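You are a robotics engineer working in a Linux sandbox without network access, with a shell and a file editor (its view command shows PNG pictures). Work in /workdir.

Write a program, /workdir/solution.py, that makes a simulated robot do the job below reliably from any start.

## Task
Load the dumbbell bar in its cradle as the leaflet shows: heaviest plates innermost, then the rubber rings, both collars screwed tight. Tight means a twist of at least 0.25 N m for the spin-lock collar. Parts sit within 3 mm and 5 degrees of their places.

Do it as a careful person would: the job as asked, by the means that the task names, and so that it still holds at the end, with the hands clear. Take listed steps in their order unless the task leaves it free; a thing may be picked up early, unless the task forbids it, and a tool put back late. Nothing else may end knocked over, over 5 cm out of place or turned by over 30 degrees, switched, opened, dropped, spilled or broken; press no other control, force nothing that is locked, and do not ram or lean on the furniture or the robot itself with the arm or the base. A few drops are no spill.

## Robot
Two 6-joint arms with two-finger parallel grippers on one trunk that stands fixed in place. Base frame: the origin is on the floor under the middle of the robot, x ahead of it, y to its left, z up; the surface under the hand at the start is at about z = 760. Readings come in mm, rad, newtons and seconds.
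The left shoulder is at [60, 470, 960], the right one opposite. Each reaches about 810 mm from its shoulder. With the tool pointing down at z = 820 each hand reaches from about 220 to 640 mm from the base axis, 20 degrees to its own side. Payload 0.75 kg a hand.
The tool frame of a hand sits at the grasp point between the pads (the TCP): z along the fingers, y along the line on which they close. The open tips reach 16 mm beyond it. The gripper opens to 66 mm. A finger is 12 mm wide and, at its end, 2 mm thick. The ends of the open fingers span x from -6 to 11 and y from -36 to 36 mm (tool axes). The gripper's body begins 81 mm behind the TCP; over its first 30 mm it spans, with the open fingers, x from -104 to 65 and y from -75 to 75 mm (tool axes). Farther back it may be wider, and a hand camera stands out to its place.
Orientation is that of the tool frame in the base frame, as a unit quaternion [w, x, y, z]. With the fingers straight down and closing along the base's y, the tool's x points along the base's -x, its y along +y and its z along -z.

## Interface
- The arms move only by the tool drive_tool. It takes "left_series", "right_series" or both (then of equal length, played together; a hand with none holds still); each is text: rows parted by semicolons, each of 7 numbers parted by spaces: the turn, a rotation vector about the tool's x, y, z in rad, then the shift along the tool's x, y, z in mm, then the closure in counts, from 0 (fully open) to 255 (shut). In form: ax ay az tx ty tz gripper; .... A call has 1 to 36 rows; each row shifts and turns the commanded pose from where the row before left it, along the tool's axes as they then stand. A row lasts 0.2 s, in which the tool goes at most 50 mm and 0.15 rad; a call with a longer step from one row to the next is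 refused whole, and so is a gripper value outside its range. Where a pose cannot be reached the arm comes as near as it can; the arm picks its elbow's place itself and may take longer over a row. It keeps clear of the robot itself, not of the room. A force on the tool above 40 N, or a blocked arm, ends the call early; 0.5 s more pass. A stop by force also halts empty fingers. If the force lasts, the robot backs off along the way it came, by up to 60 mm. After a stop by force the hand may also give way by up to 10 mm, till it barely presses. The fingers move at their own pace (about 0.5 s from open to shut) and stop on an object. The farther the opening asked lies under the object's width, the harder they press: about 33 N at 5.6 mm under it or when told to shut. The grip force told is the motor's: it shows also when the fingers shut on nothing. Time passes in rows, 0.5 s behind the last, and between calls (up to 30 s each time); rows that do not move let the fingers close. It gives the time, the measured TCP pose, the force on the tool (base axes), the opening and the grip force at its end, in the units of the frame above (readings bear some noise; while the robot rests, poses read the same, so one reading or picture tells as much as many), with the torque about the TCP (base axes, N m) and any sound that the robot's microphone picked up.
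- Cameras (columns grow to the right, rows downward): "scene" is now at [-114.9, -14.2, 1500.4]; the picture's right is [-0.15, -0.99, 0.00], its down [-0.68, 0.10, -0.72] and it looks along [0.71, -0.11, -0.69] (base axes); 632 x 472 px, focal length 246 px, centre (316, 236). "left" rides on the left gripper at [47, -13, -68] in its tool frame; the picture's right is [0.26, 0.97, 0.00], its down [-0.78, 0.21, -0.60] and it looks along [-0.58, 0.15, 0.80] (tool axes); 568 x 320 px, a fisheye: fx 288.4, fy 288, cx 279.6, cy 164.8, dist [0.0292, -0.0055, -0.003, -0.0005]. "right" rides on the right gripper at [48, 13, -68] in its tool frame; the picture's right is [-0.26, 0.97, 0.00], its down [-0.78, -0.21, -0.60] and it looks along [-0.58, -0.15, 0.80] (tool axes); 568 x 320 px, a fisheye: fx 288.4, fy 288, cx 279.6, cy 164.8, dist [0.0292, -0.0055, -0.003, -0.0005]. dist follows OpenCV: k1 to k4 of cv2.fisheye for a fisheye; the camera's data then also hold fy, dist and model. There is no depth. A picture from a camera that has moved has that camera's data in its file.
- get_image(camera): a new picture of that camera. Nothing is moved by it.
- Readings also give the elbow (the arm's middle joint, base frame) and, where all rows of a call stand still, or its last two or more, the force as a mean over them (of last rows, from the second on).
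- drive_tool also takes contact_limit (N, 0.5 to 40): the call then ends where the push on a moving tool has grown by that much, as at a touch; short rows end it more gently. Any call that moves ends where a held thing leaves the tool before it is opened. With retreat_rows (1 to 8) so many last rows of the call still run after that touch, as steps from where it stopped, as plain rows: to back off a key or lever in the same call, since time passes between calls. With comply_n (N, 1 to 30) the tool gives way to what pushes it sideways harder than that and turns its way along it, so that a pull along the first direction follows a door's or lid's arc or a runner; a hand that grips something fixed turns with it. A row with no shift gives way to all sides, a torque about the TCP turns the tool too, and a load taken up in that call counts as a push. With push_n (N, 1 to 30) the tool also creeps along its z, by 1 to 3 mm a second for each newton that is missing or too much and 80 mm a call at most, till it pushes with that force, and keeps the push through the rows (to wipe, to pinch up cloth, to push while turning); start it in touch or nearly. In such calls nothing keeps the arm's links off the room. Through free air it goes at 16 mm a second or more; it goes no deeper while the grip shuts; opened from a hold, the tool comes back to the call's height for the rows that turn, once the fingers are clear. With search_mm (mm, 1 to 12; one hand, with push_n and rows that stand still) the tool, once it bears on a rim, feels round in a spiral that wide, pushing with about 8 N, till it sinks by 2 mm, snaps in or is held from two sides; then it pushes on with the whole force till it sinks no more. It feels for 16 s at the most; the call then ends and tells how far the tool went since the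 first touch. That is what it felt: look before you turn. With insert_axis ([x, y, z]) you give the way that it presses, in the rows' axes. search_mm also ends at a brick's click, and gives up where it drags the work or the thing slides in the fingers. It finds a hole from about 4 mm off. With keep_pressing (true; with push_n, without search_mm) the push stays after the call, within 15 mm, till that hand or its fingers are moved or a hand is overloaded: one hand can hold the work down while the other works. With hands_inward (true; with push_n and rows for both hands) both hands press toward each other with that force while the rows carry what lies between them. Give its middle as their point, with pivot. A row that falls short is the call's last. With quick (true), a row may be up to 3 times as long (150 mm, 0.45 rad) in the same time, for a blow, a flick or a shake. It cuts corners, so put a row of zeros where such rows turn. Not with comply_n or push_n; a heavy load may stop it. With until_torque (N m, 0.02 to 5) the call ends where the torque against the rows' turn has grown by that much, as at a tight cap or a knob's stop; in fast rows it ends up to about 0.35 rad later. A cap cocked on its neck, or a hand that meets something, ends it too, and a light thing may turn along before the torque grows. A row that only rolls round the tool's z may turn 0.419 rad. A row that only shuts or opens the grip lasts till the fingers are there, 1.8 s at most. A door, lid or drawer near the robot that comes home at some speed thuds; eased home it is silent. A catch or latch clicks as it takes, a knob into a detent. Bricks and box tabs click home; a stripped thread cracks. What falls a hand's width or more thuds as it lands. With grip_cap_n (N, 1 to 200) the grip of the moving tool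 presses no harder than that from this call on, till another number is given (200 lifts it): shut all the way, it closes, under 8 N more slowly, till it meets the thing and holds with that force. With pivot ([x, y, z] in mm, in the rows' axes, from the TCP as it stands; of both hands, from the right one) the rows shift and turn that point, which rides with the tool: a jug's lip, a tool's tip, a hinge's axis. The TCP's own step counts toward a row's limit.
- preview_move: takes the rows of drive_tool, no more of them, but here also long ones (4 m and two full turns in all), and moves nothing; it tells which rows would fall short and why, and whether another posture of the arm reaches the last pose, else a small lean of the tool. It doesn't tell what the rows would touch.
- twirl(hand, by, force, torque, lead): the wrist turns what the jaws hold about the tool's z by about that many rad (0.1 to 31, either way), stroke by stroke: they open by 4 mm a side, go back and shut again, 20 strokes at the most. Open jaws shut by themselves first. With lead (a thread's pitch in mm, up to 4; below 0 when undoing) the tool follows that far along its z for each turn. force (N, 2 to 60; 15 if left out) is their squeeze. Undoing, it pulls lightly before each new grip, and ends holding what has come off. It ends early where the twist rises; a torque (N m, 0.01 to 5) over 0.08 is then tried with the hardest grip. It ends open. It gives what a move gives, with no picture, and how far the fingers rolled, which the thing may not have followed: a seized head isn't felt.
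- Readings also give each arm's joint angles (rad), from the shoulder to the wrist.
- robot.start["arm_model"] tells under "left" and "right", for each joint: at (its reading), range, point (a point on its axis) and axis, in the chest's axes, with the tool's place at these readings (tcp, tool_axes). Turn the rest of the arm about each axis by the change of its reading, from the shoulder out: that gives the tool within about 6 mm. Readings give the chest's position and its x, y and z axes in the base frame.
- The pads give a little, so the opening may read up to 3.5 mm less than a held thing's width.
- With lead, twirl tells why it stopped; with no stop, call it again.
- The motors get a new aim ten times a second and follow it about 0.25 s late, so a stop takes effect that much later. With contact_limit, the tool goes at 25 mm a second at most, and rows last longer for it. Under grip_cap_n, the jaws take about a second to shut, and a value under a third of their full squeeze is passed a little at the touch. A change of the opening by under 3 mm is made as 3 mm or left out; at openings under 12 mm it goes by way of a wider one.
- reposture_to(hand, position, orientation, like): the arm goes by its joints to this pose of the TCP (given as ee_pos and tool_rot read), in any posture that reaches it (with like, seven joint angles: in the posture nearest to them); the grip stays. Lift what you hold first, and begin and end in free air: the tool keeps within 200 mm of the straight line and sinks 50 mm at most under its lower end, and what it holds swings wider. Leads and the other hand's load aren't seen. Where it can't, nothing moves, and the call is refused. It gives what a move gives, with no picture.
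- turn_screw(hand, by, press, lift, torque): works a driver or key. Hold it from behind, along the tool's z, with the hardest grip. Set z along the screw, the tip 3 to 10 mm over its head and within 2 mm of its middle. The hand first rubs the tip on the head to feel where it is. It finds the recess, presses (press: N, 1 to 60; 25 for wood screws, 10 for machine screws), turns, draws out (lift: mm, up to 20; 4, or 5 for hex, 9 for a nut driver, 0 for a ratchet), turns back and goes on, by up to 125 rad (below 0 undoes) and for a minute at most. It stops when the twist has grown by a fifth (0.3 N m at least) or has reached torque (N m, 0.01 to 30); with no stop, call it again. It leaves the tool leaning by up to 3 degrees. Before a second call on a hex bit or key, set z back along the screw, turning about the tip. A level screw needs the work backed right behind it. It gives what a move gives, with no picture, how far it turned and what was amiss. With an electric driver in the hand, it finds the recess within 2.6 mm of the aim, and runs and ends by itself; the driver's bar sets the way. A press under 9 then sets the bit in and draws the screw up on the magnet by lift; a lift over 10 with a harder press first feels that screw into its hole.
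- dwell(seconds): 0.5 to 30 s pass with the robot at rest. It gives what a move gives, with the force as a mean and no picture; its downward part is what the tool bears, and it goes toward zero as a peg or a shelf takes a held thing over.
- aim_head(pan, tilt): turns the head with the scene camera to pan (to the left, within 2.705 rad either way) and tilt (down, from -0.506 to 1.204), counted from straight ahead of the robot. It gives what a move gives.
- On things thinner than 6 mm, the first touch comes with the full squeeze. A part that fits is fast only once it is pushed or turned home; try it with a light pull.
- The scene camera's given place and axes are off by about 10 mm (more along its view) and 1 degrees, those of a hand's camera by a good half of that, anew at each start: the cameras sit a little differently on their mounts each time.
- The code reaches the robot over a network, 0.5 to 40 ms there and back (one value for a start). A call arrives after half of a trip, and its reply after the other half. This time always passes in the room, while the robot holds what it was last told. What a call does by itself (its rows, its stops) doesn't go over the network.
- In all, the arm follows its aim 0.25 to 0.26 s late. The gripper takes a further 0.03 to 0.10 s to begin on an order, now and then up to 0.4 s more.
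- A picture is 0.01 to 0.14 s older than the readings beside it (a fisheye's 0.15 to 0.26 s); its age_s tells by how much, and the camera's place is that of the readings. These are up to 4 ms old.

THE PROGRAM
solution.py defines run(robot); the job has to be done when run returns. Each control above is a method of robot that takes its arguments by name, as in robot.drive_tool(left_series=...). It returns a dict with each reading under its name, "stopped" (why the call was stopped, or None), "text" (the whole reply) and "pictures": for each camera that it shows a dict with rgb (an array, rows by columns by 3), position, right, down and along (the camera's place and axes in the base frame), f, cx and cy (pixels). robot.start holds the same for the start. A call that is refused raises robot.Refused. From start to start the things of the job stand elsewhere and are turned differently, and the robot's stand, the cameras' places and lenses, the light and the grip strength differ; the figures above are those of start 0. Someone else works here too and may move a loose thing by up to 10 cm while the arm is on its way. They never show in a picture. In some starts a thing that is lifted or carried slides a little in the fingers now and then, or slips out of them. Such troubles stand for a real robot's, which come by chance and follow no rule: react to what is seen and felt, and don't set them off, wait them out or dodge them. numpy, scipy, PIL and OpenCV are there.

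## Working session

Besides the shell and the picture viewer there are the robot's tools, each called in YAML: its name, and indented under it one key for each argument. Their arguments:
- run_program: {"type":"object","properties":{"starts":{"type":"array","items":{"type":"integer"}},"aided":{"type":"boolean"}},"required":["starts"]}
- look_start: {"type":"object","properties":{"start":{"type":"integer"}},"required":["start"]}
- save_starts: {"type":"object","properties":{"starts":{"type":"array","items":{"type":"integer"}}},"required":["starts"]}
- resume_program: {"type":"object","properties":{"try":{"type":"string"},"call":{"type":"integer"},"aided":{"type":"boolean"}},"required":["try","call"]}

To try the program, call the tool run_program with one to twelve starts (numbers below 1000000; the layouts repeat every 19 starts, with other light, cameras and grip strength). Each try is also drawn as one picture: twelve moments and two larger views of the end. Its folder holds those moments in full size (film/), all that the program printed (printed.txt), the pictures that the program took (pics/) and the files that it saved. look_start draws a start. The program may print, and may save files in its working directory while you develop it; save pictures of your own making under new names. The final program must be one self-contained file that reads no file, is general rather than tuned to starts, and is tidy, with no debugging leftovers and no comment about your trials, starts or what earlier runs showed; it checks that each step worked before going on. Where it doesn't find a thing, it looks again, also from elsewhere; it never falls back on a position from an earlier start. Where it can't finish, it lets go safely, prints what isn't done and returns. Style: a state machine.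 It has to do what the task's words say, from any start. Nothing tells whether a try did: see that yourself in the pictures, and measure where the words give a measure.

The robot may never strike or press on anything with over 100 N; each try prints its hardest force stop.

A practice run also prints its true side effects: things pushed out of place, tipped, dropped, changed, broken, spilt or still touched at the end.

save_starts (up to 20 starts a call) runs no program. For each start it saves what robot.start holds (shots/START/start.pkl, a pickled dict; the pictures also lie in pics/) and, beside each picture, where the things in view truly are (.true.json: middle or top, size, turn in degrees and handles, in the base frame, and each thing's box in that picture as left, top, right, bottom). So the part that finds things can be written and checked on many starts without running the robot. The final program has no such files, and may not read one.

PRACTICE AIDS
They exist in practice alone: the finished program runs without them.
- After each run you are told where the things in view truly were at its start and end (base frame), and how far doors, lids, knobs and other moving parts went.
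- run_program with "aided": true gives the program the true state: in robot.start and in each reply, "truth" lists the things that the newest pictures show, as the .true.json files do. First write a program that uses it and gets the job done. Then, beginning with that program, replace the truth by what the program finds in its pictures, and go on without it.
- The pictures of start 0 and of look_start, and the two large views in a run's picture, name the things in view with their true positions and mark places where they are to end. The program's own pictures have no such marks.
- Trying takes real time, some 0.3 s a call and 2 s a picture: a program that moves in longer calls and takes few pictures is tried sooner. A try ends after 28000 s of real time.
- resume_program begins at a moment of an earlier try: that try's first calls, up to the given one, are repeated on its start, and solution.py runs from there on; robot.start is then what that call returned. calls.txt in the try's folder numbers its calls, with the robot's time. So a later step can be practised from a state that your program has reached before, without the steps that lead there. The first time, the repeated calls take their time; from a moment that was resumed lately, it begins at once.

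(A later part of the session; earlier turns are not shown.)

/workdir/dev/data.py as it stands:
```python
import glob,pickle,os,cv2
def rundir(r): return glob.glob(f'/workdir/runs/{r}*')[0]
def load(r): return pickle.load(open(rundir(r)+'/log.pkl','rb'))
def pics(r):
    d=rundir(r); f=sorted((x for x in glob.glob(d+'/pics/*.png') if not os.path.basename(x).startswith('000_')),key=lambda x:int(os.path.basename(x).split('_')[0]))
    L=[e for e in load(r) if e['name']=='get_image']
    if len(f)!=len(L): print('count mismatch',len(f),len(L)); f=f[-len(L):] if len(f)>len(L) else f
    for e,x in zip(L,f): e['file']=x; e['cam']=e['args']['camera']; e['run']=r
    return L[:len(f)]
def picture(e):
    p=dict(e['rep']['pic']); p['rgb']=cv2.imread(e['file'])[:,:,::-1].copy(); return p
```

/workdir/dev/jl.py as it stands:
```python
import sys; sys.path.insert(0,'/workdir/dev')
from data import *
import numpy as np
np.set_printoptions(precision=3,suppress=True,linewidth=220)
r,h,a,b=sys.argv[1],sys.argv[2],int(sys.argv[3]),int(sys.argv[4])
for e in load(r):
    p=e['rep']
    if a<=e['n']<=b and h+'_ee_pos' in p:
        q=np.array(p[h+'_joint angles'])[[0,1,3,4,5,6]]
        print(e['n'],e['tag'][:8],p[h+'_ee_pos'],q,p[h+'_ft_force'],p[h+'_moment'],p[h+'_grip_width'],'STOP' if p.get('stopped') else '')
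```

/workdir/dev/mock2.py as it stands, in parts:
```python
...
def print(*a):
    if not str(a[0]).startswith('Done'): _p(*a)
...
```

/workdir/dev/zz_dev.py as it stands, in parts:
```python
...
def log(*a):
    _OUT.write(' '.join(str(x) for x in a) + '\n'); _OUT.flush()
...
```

```bash
cd /workdir; grep -v "      press" runs/028_start2/out.txt | awk '/sight_bar right 1 kg/{f=1} f' | cut -c1-250 | head -32; python3 dev/jl.py 028_start2 right 74 90 | cut -c1-170; python3 - <<'E'
import pickle
L=pickle.load(open('/workdir/runs/028_start2/log.pkl','rb'))
for e in L:
    if 76<=e['n']<=86 and e['rep'].get('stopped'): print(e['n'],e['rep']['text'][:1200])
E
```

```text
== call 61 t=92 real=165 sight_bar right 1 kg plate
   bar #63 moved [-7.   8.4 -7. ] err [ 2.7 -0.6 -6.7] ax [ -2.3 -56.9   0.9] slack [] true [] | 0.69/382 bla0.85 met0.76 rib0.46 thr0.57
== call 63 t=96 real=170 find right 1 kg plate
   find #65 moved [-1.2  1.4 -2.4] err [  3.4 -11.4  -2.4] n [ -2.7 -56.9   1.8] | 0.77/146 met0.77 red0.74
== call 65 t=100 real=175 grasp right 1 kg plate
   refine #67 moved [6.4 4.3 6.1] err [ 9.8 -7.1  3.7] n [ -3.  -56.9   0.7] | 0.82/143 met0.86 red0.78
   refine #70 moved [ 0.4  0.8 -2.5] err [10.2 -6.3  1.2] n [ -4.7 -56.7   3.1] | 0.90/157 met0.82 red0.91
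== call 72 t=109 real=187 lift right 1 kg plate
   held #74 w=9.8 [19.8 -0.1 37.8] n [ 0.5  0.  -0.2] err [ 7.6 -2.7  1.1] | 0.73/173 met0.91 red0.66 ; 0.74/173 met0.91 red0.67 ; 0.70/169 met0.77 red0.66 ; 0.33/129 met0.57 red0.23 ; 0.33/118 met0.48 red0.26
== call 74 t=111 real=193 carry right 1 kg plate
!! stopped 77 stopped in row 5 (right hand): the held thing left the tool; the commanded pose is now the measured one
!! TROUBLE the right arm was stopped: stopped in row 5 (right hand): the held thing left the tool; the commanded pose is now the measured one | part [620, -166, 825] y-178 t90 bar [525, 20, 850] y-90 t0 cradle [525, 20, 812] y-90 t0 holder [358, -180
== call 77 t=117 real=204 recover right 1 kg plate
== call 82 t=125 real=211 survey right 1 kg plate
   survey [(array([523.5, 168.8, 847.8]), array([ 0., 57.,  0.]), {'red': array([345.9, 235.6, 834.7]), 'blue': array([353.6,  94. , 825.1]), 'yellow': array([343.7, 327.7, 815.8]), 'green': array([350.1, 141.9, 801.5]), 'black': array([352.2, 191.8,
== call 84 t=126 real=213 sight_bar right 1 kg plate
   bar #86 moved [ 3.   0.6 -2.6] err [ 2.5  0.7 -9.3] ax [ -1.9 -57.    0.8] slack [] true [] | 0.71/392 bla0.80 met0.88 rib0.47 thr0.63
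== call 86 t=130 real=222 find right 1 kg plate
   find #88 moved [12.  -3.7 -8.9] err [ 0.8 -8.3 -3.5] n [ -0.6 -57.    1.4] | 0.88/142 met0.75 red0.93
== call 88 t=135 real=228 grasp right 1 kg plate
   refine #90 moved [3.6 2.2 2.6] err [ 4.3 -6.1 -0.8] n [ -1.  -57.    0.2] | 0.89/140 met0.90 red0.85
   refine #93 moved [ 0.5  0.6 -0.7] err [ 4.9 -5.5 -1.5] n [ -3.1 -56.9   2.4] | 0.95/162 met0.87 red0.95
== call 96 t=145 real=240 lift right 1 kg plate
   held #98 w=9.8 [19.7 -0.  38.1] n [ 0.4  0.  -0.2] err [ 2.5 -1.2 -2.3] | 0.72/173 met0.91 red0.64 ; 0.73/173 met0.89 red0.66 ; 0.49/150 met0.41 red0.50 ; 0.50/149 met0.49 red0.49 ; 0.38/114 met0.72 red0.25
== call 98 t=147 real=245 carry right 1 kg plate
!! TROUBLE the right arm cannot reach [ 568. -171.  927.] | part [688, -168, 915] y-179 t89 bar [525, 20, 850] y-90 t0 cradle [525, 20, 812] y-90 t0
== call 99 t=149 real=249 recover right 1 kg plate
== call 99 t=149 real=249 put_back right 1 kg plate
!! stopped 118 stopped in row 1 (right hand): the force on the tool passed its limit at 40 N (the readings are from after the stop); the commanded pose is now the measured one
!! TROUBLE the right arm was stopped: stopped in row 1 (right hand): the force on the tool passed its limit at 40 N (the readings are from after the stop); the commanded pose is now the measured one | part [680, -177, 849] y170 t84 bar [525, 20, 850]
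== call 118 t=164 real=272 recover right 1 kg plate
== call 118 t=164 real=272 put_back right 1 kg plate
75 carry 1  [359.3, -207.2, 971.6] [ 0.97  -0.017  2.023 -0.674  0.909  1.375] [1.4, 2.8, -14.7] [0.1, -0.11, 0.13] 9.8 
76 carry 1  [521.8, -174.8, 980.2] [ 0.705  0.37   1.454 -0.503  0.885  0.942] [-7.8, -6.6, -11.0] [0.09, -0.13, 0.1] 9.8 
77 carry 1  [527.3, -168.9, 919.5] [ 0.705  0.452  1.545 -0.599  0.712  1.073] [-0.5, 0.5, 2.3] [-0.09, 0.13, -0.1] 0.0 STOP
78 recover  [526.8, -168.6, 919.1] [ 0.705  0.452  1.545 -0.593  0.714  1.07 ] [-0.9, -1.5, -2.6] [-0.07, 0.0, -0.02] 0.0 
79 recover  [527.1, -167.8, 920.0] [ 0.705  0.452  1.541 -0.59   0.714  1.07 ] [-1.5, -0.9, -2.5] [0.04, -0.08, 0.07] 18.0 
80 recover  [475.1, -167.4, 993.4] [ 0.787  0.248  1.599 -0.55   0.874  1.058] [4.8, 5.0, -1.2] [0.14, -0.19, 0.09] 18.0 
81 recover  [298.5, -401.4, 1062.4] [ 0.264 -0.38   1.946  0.019  1.555  0.258] [4.3, 1.0, 1.4] [0.05, -0.24, 0.0] 18.0 
82 recover  [297.9, -401.9, 1062.1] [ 0.264 -0.38   1.948  0.017  1.557  0.258] [0.8, 0.2, 2.4] [0.0, 0.01, 0.01] 18.0 
83 survey 1 [297.8, -401.9, 1061.9] [ 0.264 -0.38   1.948  0.017  1.557  0.258] [0.3, -0.3, 0.6] [0.04, 0.02, 0.02] 18.0 
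85 sight_ba [518.8, -182.9, 934.0] [ 0.478  0.628  1.073  0.225  1.356 -1.129] [-7.8, -3.5, -2.4] [0.04, -0.19, -0.02] 65.9 
87 find 1 k [607.5, -213.3, 956.6] [ 0.424  0.796  0.7    0.04   1.395 -0.176] [-12.9, -5.6, -1.9] [0.13, -0.16, 0.01] 65.9 
89 grasp 1  [613.8, -149.7, 904.1] [ 0.651  0.744  1.108 -0.592  0.806  0.962] [-7.7, -6.1, 0.2] [0.17, -0.05, 0.06] 37.9 
77 time_s: 116.8
left_ee_pos: [294.9, 397.6, 1064.9]
left_tool_rot: [0.004, -0.001, 1.0, -0.004]
left_ft_force: [2.4, -0.8, -0.3]
left_moment: [-0.04, -0.01, -0.02]
left_grip_width: 49.9
left_gripper_force: 0.0
left_joint angles: [0.297, -0.38, 0.0, 1.939, 0.003, 1.574, 0.297]
left_elbow: [6.0, 485.9, 1261.0]
right_ee_pos: [527.3, -168.9, 919.5]
right_tool_rot: [0.313, -0.002, 0.95, 0.01]
right_ft_force: [-0.5, 0.5, 2.3]
right_moment: [-0.09, 0.13, -0.1]
right_grip_width: 0.0
right_gripper_force: 26.1
right_joint angles: [0.705, 0.452, 0.0, 1.545, -0.599, 0.712, 1.073]
right_elbow: [200.2, -349.9, 1204.2]
right joints allow a turn about the tool's z of: [1.92, -4.014]
chest position: [-0.2, -0.0, 959.9]
chest axes: [[1.0, 0.0, 0.0], [0.0, 1.0, 0.0], [0.0, 0.0, 1.0]]
head pan, tilt: [-0.002, 0.798]
stopped in row 5 (right hand): the held thing left the tool; the commanded pose is now the measured one
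```

View /workdir/runs/028_start2/film.png

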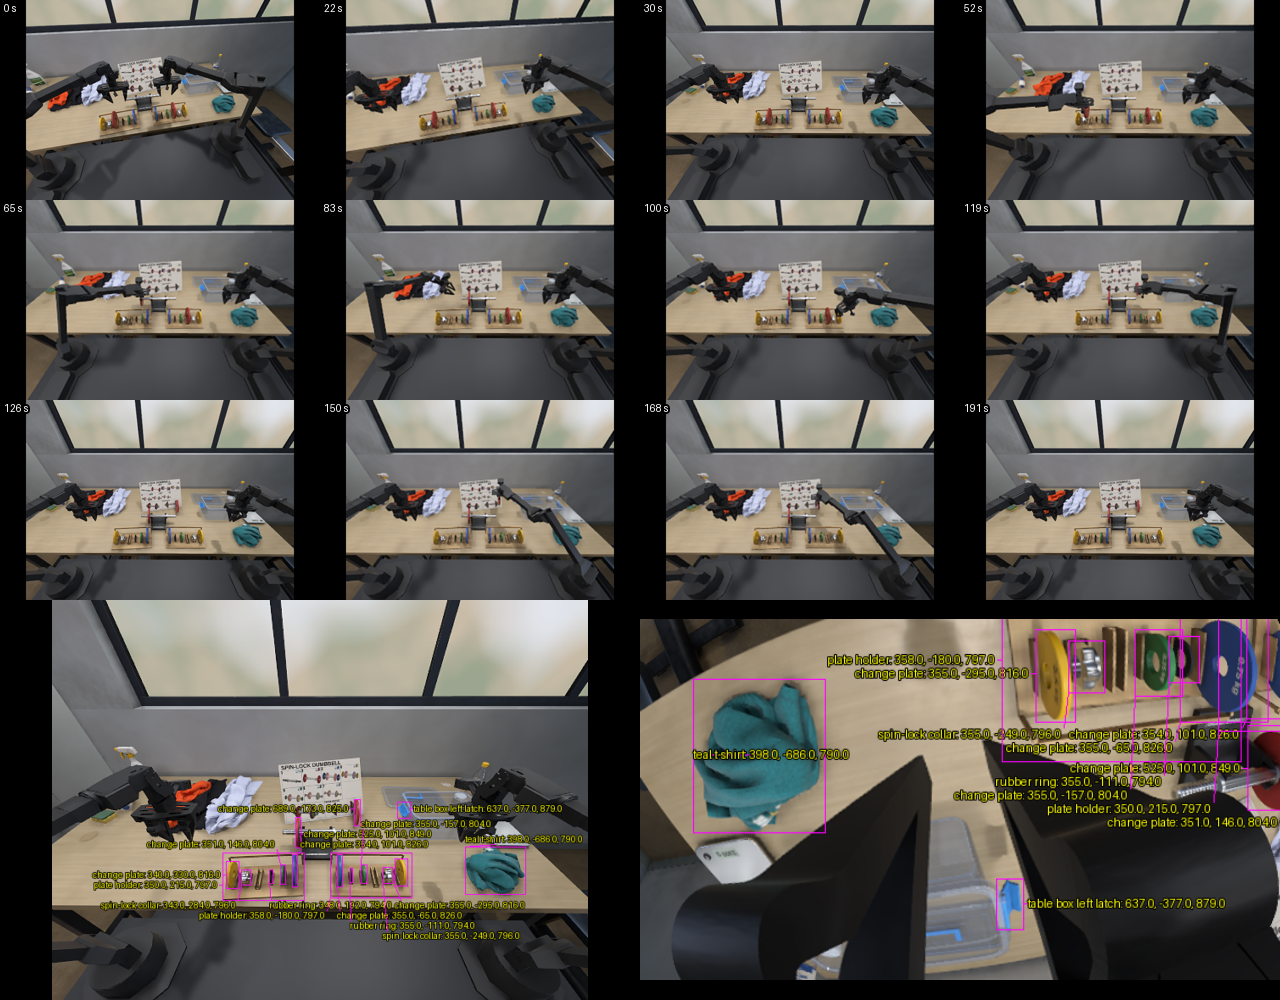

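```bash
cd /workdir; for s in 14 17 1; do echo "#### $s"; grep -v "      press" runs/028_start$s/out.txt | awk '/rubber ring/{f=1} /collar/{f=0} f' | grep -v "^== call.*\(recover\|survey\|step_done\|carry\)\|survey \[" | grep -B5 -A1 '^!!' | cut -c1-215 | head -40; done
```

```text
#### 14
== call 499 t=664 real=999 grasp right rubber ring
   refine #501 moved [ 7.9  4.8 -3. ] err [ 3.4 -5.  -1.6] n [  4.2 -56.8   1.2] | 0.77/104 bla0.92 met0.58
   refine #504 moved [-2.2 -1.  -2. ] err [ 4.  -6.  -0.4] n [  4.  -56.8   1.6] | 0.72/128 bla0.88 met0.46
== call 508 t=673 real=1008 lift right rubber ring
   held #510 w=4.4 [ 5.6  1.1 66.7] n [ 0.1  0.  -0.7] err [  6.7  -5.1 -35.2] | 0.43/135 bla0.54 met0.25 ; 0.40/132 bla0.51 met0.23 ; 0.39/129 bla0.53 met0.18 ; 0.37/115 bla0.31 met0.42 ; 0.54/112 bla0.44 met0.61
!! TROUBLE the rubber ring has slid in the fingers | part [305, -213, 820] y89 t91 bar [474, -80, 850] y-90 t0 cradle [475, -80, 812] y-90 t0 holder [308, -281, 797] y-90 t0
== call 510 t=675 real=1011 put_back right rubber ring
--
   held #533 w=4.4 [ 2.9 -0.1 33.9] n [ 0. -0.  0.] err [ 1.5 -3.4 -0. ] | 0.52/132 bla0.62 met0.35 ; 0.51/131 bla0.61 met0.35 ; 0.48/129 bla0.56 met0.33 ; 0.38/116 bla0.34 met0.41 ; 0.22/93 bla0.02 met0.42
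   bar #533 moved [ 1.2 -0.4  1.8] err [ 0.5 -4.  -1. ] ax [  3.2 -56.8   2.8] slack [1.7 3.4 3.7 4.4] true [2. 3. 3. 4.] | 0.82/229 gre0.92 met0.88 rib0.68 thr0.62 yel0.91
   held #535 w=4.4 [ 1.8 -1.4 42.7] n [-0.3  0.   0.9] err [ 7.2 -4.5 -6.9] | 0.41/132 bla0.60 met0.12 ; 0.41/131 bla0.61 met0.11 ; 0.47/126 bla0.60 met0.26 ; 0.32/114 bla0.31 met0.32 ; 0.25/88 bla0.08 met0.43
   bar #535 moved [1.6 0.6 0.5] err [ 2.1 -3.4 -0.5] ax [  3.3 -56.8   3. ] slack [1.7 3.6 3.5 4.5] true [2. 3. 3. 4.] | 0.88/234 blu0.91 gre0.93 met0.85 rib0.78 thr0.68 yel0.90
== call 538 t=711 real=1064 thread right rubber ring
!! TROUBLE the rubber ring does not go onto the bar | part [471, -230, 856] y-156 t88 bar [474, -80, 850] y-90 t0 cradle [475, -80, 812] y-90 t0 holder [308, -281, 797] y-90 t0
== call 563 t=730 real=1116 aim right rubber ring
--
   held #566 w=4.4 [ 2.5 -0.8 35.5] n [ 0.5  0.  -0. ] err [ 4.3 -4.3 -2.1] | 0.47/131 bla0.59 met0.28 ; 0.48/127 bla0.58 met0.33 ; 0.50/124 bla0.59 met0.37 ; 0.29/120 bla0.29 met0.28 ; 0.22/91 bla0.02 met0.42
   bar #566 moved [1.7 0.  1.5] err [ 1.  -3.4 -1. ] ax [  3.4 -56.8   3. ] slack [1.7 4.  3.6 4.5] true [1. 3. 3. 4.] | 0.84/237 gre0.93 met0.85 rib0.72 thr0.68 yel0.90
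   held #569 w=4.4 [ 2.  -2.5 47.4] n [-0.5  0.   1.1] err [  9.8  -6.1 -12.9] | 0.44/131 bla0.62 met0.16 ; 0.47/128 bla0.57 met0.30 ; 0.48/125 bla0.55 met0.37 ; 0.51/123 bla0.60 met0.37 ; 0.26/92 bla0.10 met0.42
   bar #569 moved [1.3 0.2 0.6] err [ 2.2 -3.2 -0.5] ax [  3.5 -56.8   3.1] slack [1.7 3.6 3.6 4.6] true [1. 3. 3. 4.] | 0.86/234 blu0.91 gre0.92 met0.76 rib0.76 thr0.70 yel0.90
== call 571 t=742 real=1144 thread right rubber ring
!! TROUBLE the rubber ring does not go onto the bar | part [468, -230, 862] y-150 t86 bar [474, -80, 850] y-90 t0 cradle [475, -80, 812] y-90 t0 holder [308, -281, 797] y-90 t0
== call 595 t=761 real=1191 put_back right rubber ring
== call 615 t=781 real=1221 find right rubber ring
   find #617 NONE | 0.53/86 bla0.11 met0.75 ; 0.52/86 bla0.06 met0.77 ; 0.32/60 bla0.04 met0.47 ; 0.42/86 bla0.29 met0.47 ; 0.63/86 bla0.26 met0.82
   find #619 NONE | 0.56/86 bla0.23 met0.74 ; 0.43/86 bla0.29 met0.49 ; 0.58/86 bla0.34 met0.70 ; 0.63/24 bla0.53 met0.60 ; 0.39/20 bla0.15 met0.54
   find #621 NONE | 0.65/86 bla0.37 met0.79 ; 0.60/86 bla0.37 met0.70 ; 0.44/86 bla0.14 met0.60 ; 0.65/86 bla0.17 met0.91 ; 0.53/14 bla0.20 met0.70
!! TROUBLE the right rubber ring is not to be seen | part [294, -234, 787] y90 t172 bar [474, -80, 850] y-90 t0 cradle [475, -80, 812] y-90 t0 holder [308, -281, 797] y-90 t0
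== call 625 t=791 real=1236 sight_bar right rubber ring
   bar #627 moved [ 3.  -2.5  1.4] err [-3.3 -4.6 -1.5] ax [  4.3 -56.8   0.8] slack [1.9 3.5 3.4 4. ] true [1. 3. 3. 4.] | 0.86/564 bla0.68 blu0.96 gre0.91 met0.83 red0.91 rib0.32 thr0.84 yel0.94
== call 627 t=795 real=1245 find right rubber ring
   find #629 NONE | 0.69/86 bla0.34 met0.86 ; 0.45/86 bla0.20 met0.58 ; 0.19/61 bla0.00 met0.29 ; 0.49/86 bla0.23 met0.63 ; 0.43/86 bla0.11 met0.60
   find #631 NONE | 0.53/86 bla0.34 met0.61 ; 0.40/86 bla0.31 met0.44 ; 0.66/86 bla0.17 met0.93 ; 0.31/48 bla0.05 met0.47 ; 0.16/42 bla0.00 met0.24
   find #633 NONE | 0.72/86 bla0.31 met0.93 ; 0.78/86 bla0.46 met0.93 ; 0.73/86 bla0.31 met0.95 ; 0.16/71 bla0.00 met0.24 ; 0.53/86 bla0.11 met0.75
!! TROUBLE the right rubber ring is not to be seen | part [294, -234, 787] y90 t172 bar [474, -80, 850] y-90 t0 cradle [475, -80, 812] y-90 t0 holder [308, -281, 797] y-90 t0
== call 637 t=811 real=1265 sight_bar right rubber ring
   bar #639 moved [-9.   1.3 -0.2] err [-4.3 -4.8 -1.7] ax [  4.3 -56.8   0.2] slack [2.5 4.1 3.7 4. ] true [1. 3. 3. 4.] | 0.84/557 bla0.71 blu0.95 gre0.95 met0.85 red0.86 rib0.17 thr0.81 yel0.90
== call 639 t=815 real=1273 find right rubber ring
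   find #641 NONE | 0.66/86 bla0.20 met0.91 ; 0.44/86 bla0.09 met0.63 ; 0.32/25 bla0.14 met0.41 ; 0.49/86 bla0.26 met0.61 ; 0.00/11 bla0.00 met0.00
   find #643 NONE | 0.52/86 bla0.20 met0.68 ; 0.46/86 bla0.26 met0.56 ; 0.63/86 bla0.40 met0.74 ; 0.61/20 bla0.43 met0.67 ; 0.33/57 bla0.00 met0.54
#### 17
   bar #575 moved [  8.9 -12.8   1. ] err [-0.8 -8.7 -5.5] ax [ -2.8 -56.8   3.2] slack [2.1 3.1 2.8 2.3] true [2. 2. 2. 2.] | 0.86/577 bla0.61 blu0.96 gre0.95 met0.81 red0.89 rib0.36 thr0.87 yel0.96
== call 575 t=720 real=1139 find right rubber ring
   find #577 moved [ 8.1 14.2 -0.8] err [  8.6 -22.6  -1.3] n [ -5.  -56.8   0.6] | 0.69/86 bla0.89 met0.53 ; 0.53/86 bla0.26 met0.67
== call 577 t=727 real=1145 grasp right rubber ring
   refine #579 NONE | 0.72/105 bla0.46 met0.93
!! TROUBLE the right rubber ring is no longer where it was | part [349, -172, 794] y177 t90 bar [524, -30, 850] y-90 t0 cradle [525, -30, 812] y-90 t0 holder [348, -241, 797] y-93 t0
== call 587 t=740 real=1157 sight_bar right rubber ring
--
== call 589 t=744 real=1163 find right rubber ring
   find #591 moved [-3.5  0.3  0.3] err [  5.1 -22.3  -1. ] n [ -5.1 -56.8   0.9] | 0.70/86 bla0.91 met0.53 ; 0.49/86 bla0.11 met0.70
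== call 591 t=749 real=1168 grasp right rubber ring
   refine #593 moved [-13.4  22.8  15.2] err [-8.3  0.6 14.3] n [ -6.5 -56.6   0.9] | 0.90/111 bla0.82 met0.95
   refine #596 moved [0.9 3.5 0.4] err [-7.4  4.1 14.7] n [ -6.9 -56.6   1.1] | 0.62/120 bla0.68 met0.51
!! TROUBLE the fingers missed the rubber ring | part [349, -172, 794] y177 t90 bar [524, -30, 850] y-90 t0 cradle [525, -30, 812] y-90 t0 holder [348, -241, 797] y-93 t0
== call 606 t=768 real=1186 sight_bar right rubber ring
#### 1
== call 494 t=651 real=972 push left rubber ring
   bar #497 moved [ 0.3 12.7 -6. ] err [-2.1  4.2 -4. ] ax [-1.5 56.9  2.6] slack [ 0.2  4.2  4.1  5.2 22.4] true [ 3.   4.   5.   7.  22.5] | 0.92/549 bla0.92 blu0.93 gre0.94 met0.80 red0.94 yel0.97
   bar #503 moved [ 0.2  1.1 -0.1] err [-1.8  5.3 -4.1] ax [-1.2 56.9  2.2] slack [-1.3  2.4  3.7  4.7  8.7] true [3.  4.  5.  7.  9.5] | 0.94/510 bla0.92 blu0.96 gre0.96 met0.78 red0.94 yel0.97
   bar #507 moved [ 0.2  0.6 -0. ] err [-1.6  5.9 -4.1] ax [-1.2 56.9  2.3] slack [-1.7  2.   3.7  4.5  8.6] true [3.  4.  5.  7.  9.5] | 0.94/502 bla0.94 blu0.96 gre0.96 met0.78 red0.94 yel0.97
   bar #511 moved [ 0.1 -0.2 -0.1] err [-1.6  5.7 -4.2] ax [-1.2 56.9  2.4] slack [-1.5  1.8  3.5  4.2  8.4] true [3.  4.  5.  7.  9.5] | 0.95/531 bla0.92 blu0.96 gre0.96 met0.85 red0.94 yel0.97
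!! TROUBLE the rubber ring stays 8 mm from its place | part [474, 197, 849] y6 t90 bar [474, 70, 850] y-90 t0 cradle [475, 70, 812] y-90 t0 holder [298, 270, 797] y-93 t0
== call 519 t=684 real=1003 sight_bar left rubber ring
--
== call 521 t=687 real=1008 push left rubber ring
   bar #524 moved [-6.2  2.3 -4.1] err [-1.3  4.6 -4.8] ax [-1.1 57.   2. ] slack [-0.6  3.   4.5  5.4  9.2] true [3.  4.  5.  7.  9.5] | 0.94/522 bla0.94 blu0.97 gre0.96 met0.79 red0.92 yel0.97
   bar #528 moved [-0.5  1.   0.6] err [-1.8  5.5 -4.2] ax [-1.2 56.9  2.2] slack [-1.3  2.3  3.9  4.7  8.8] true [3.  4.  5.  7.  9.5] | 0.94/504 bla0.92 blu0.97 gre0.96 met0.78 red0.94 yel0.97
   bar #533 moved [0.1 0.3 0.1] err [-1.7  5.8 -4.2] ax [-1.1 56.9  2.2] slack [-1.6  1.9  3.6  4.4  8.3] true [3.  4.  5.  7.  9.5] | 0.94/506 bla0.91 blu0.96 gre0.96 met0.83 red0.92 yel0.97
   bar #537 moved [-0.3  0.3  0.3] err [-1.9  6.1 -3.9] ax [-1.2 56.9  2.3] slack [-2.1  1.7  3.3  4.1  8.1] true [3.  4.  5.  7.  9.5] | 0.94/505 bla0.94 blu0.93 gre0.96 met0.81 red0.94 yel0.97
!! TROUBLE the rubber ring stays 8 mm from its place | part [474, 197, 849] y0 t90 bar [474, 70, 850] y-90 t0 cradle [475, 70, 812] y-90 t0 holder [298, 270, 797] y-93 t0
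== call 545 t=719 real=1038 sight_bar left rubber ring
--
== call 547 t=723 real=1047 push left rubber ring
   bar #550 moved [-5.5  0.9 -3.3] err [-1.4  5.  -4.6] ax [-1.2 56.9  2.1] slack [-1.8  2.6  4.2  5.   9. ] true [3.  4.  5.  7.  9.5] | 0.94/514 bla0.94 blu0.97 gre0.96 met0.80 red0.93 yel0.97
   bar #556 moved [-0.4  0.8  0.3] err [-1.8  5.8 -4.3] ax [-1.2 56.9  2.3] slack [-1.7  2.3  3.9  4.7  8.5] true [3.  4.  5.  7.  9.5] | 0.93/500 bla0.92 blu0.97 gre0.96 met0.78 red0.94 yel0.97
   bar #562 moved [-0.1  0.1  0.3] err [-1.8  5.9 -4. ] ax [-1.1 56.9  2.2] slack [-1.6  2.1  3.8  4.5  8.5] true [3.  4.  5.  7.  9.5] | 0.93/502 bla0.92 blu0.96 gre0.96 met0.78 red0.92 yel0.97
   bar #567 moved [-0.   0.1 -0.1] err [-1.8  6.  -4.1] ax [-1.2 56.9  2.3] slack [-1.8  2.   3.3  4.2  8.1] true [3.  4.  5.  7.  9.5] | 0.95/505 bla0.92 blu0.95 gre0.96 met0.83 red0.94 yel0.97
!! TROUBLE the rubber ring stays 8 mm from its place | part [474, 197, 849] y-1 t90 bar [474, 70, 850] y-90 t0 cradle [475, 70, 812] y-90 t0 holder [298, 270, 797] y-93 t0
== call 575 t=758 real=1086 sight_bar left rubber ring
--
== call 577 t=762 real=1094 push left rubber ring
   bar #580 moved [-6.4  2.9 -4.4] err [-1.5  4.8 -4.8] ax [-1.2 56.9  2.2] slack [-1.1  2.4  4.3  5.1  9.1] true [3.  4.  5.  7.  9.5] | 0.95/517 bla0.95 blu0.97 gre0.96 met0.79 red0.94 yel0.97
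   bar #585 moved [-0.2  0.8  0.7] err [-1.8  5.6 -4.1] ax [-1.2 56.9  2.2] slack [-1.7  2.1  3.6  4.3  8.3] true [3.  4.  5.  7.  9.5] | 0.94/500 bla0.92 blu0.96 gre0.96 met0.80 red0.94 yel0.97
   bar #589 moved [-0.1 -0.  -0.1] err [-1.8  5.6 -4.2] ax [-1.  56.9  2.2] slack [-1.3  1.9  3.8  4.7  8.4] true [3.  4.  5.  7.  9.5] | 0.95/531 bla0.94 blu0.94 gre0.96 met0.86 red0.92 yel0.97
   bar #593 moved [-0.2  0.   0.5] err [-2.   5.6 -3.7] ax [-1.  56.9  2.2] slack [-1.6  1.9  3.7  4.3  8.4] true [3.  4.  5.  7.  9.5] | 0.94/504 bla0.91 blu0.97 gre0.96 met0.81 red0.92 yel0.97
!! TROUBLE the rubber ring stays 8 mm from its place | part [474, 197, 849] y1 t90 bar [474, 70, 850] y-90 t0 cradle [475, 70, 812] y-90 t0 holder [298, 270, 797] y-93 t0
== call 601 t=795 real=1132 sight_bar left rubber ring
```

```bash
cd /workdir/dev; export OMP_NUM_THREADS=1 OPENBLAS_NUM_THREADS=1; python3 replay.py 028_start14:510,533,535,569 028_start3:498 028_start17:579 | cut -c1-250
```

```text
028_start14 510 lift rubber ring ['0.43/135 bla0.54 met0.25', '0.40/132 bla0.51 met0.23', '0.39/129 bla0.53 met0.18', '0.37/115 bla0.31 met0.42', '0.54/112 bla0.44 met0.61'] [array([ 5.6,  1.1, 66.7])]
028_start14 533 aim rubber ring ['0.52/132 bla0.62 met0.35', '0.51/131 bla0.61 met0.35', '0.48/129 bla0.56 met0.33', '0.38/116 bla0.34 met0.41', '0.22/93 bla0.02 met0.42', '0.82/229 gre0.92 met0.88 rib0.68 thr0.62 yel0.91'] [array([ 2.9, -0.1, 33.9])
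028_start14 535 aim rubber ring ['0.41/132 bla0.60 met0.12', '0.41/131 bla0.61 met0.11', '0.47/126 bla0.60 met0.26', '0.32/114 bla0.31 met0.32', '0.25/88 bla0.08 met0.43', '0.88/234 blu0.91 gre0.93 met0.85 rib0.78 thr0.68 yel0.90'] [array([ 1.8, -1.4
028_start14 569 aim rubber ring ['0.44/131 bla0.62 met0.16', '0.47/128 bla0.57 met0.30', '0.48/125 bla0.55 met0.37', '0.51/123 bla0.60 met0.37', '0.26/92 bla0.10 met0.42', '0.86/234 blu0.91 gre0.92 met0.76 rib0.76 thr0.70 yel0.90'] [array([ 2. , -2.5
028_start3 498 lift rubber ring ['0.56/121 bla0.66 met0.40', '0.52/120 bla0.49 met0.53', '0.53/117 bla0.48 met0.54', '0.68/101 bla0.44 met0.90', '0.67/91 bla0.42 met0.88'] [array([17.4, -1.1, 55. ])]
028_start17 579 grasp rubber ring ['0.72/105 bla0.46 met0.93'] ['the right rubber ring is no longer where it was']
```

View /workdir/view/a.png

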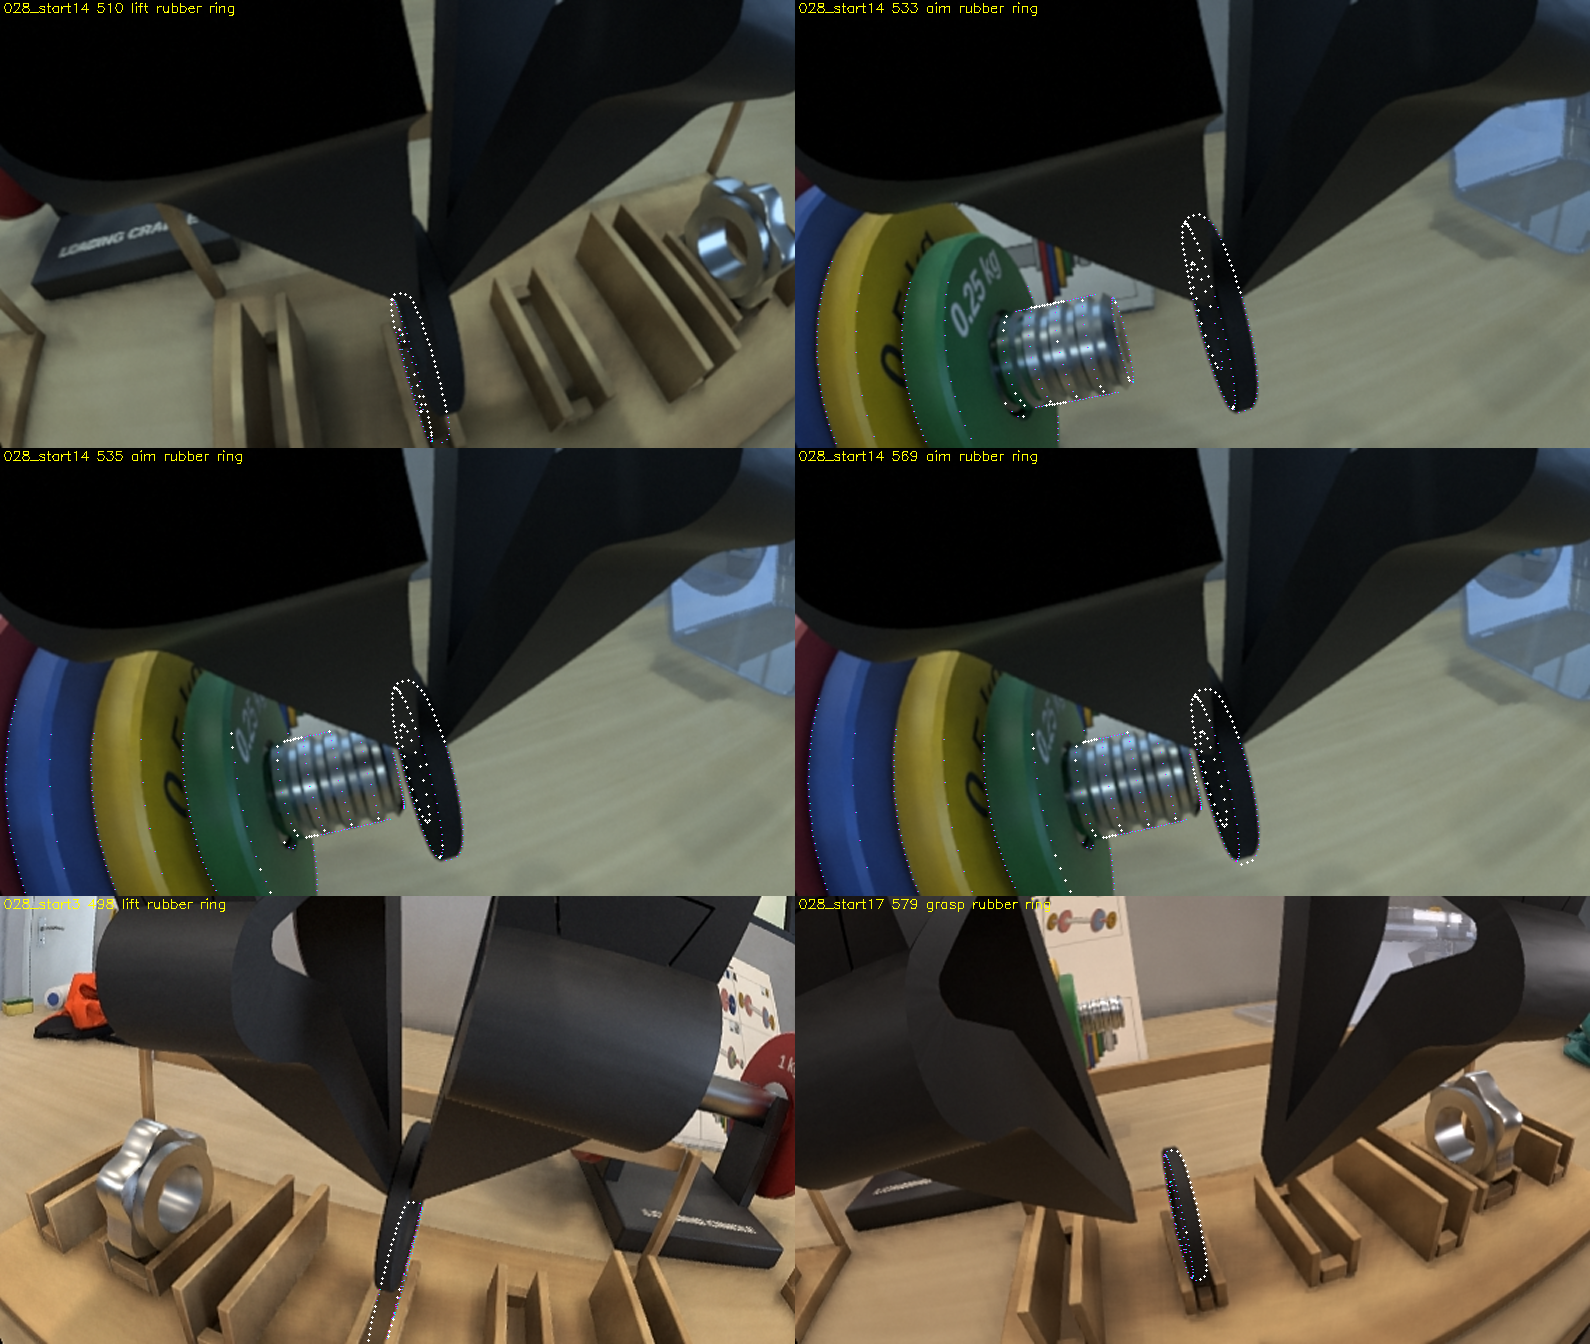

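```bash
cd /workdir; ls; ls dev; wc -l dev/p*.py; cat dev/mk.sh
```

```text
__pycache__
dev
layouts.txt
pics
runs
shots
solution.py
start0
view
cal1.py
cal2.py
cal3.py
data.py
ex1.py
ex2.py
ex3.py
ex4.py
ex5.py
ex6.py
ex7.py
fing.pkl
hist.py
jl.py
jolt.py
k1.py
lag.py
ld.py
lg.py
mk.sh
mock.py
mock2.py
old
old3
old5
old6
out.txt
p0_head.py
p1_motion.py
p2_things.py
p3a_fit.py
p3b_looks.py
p3c_eyes.py
p4_job.py
replay.py
sheet.py
spin.py
t3_truth.py
tl.py
tr.sh
vz.py
x1.py
x10.py
x11.py
x12.py
x13.py
x14.py
x15.py
x16.py
x17.py
x18.py
x2.py
x3.py
x4.py
x5.py
x6.py
x7.py
x8.py
x9.py
zz_dev.py
   70 dev/p0_head.py
  205 dev/p1_motion.py
  137 dev/p2_things.py
  246 dev/p3a_fit.py
  110 dev/p3b_looks.py
  153 dev/p3c_eyes.py
  422 dev/p4_job.py
 1343 total
#!/bin/bash
# mk.sh dev|final [RESUME tuple] [extra.py]
cd /workdir/dev
cat p0_head.py p1_motion.py p2_things.py p3a_fit.py p3b_looks.py p3c_eyes.py p4_job.py | grep -v "DEBUG" > ../solution.py
[ "$1" = dev ] && cat zz_dev.py $3 >> ../solution.py
[ -n "$2" ] && echo "RESUME = $2" >> ../solution.py
python3 -m py_compile ../solution.py; python3 -m pyflakes ../solution.py 2>/dev/null | head
```

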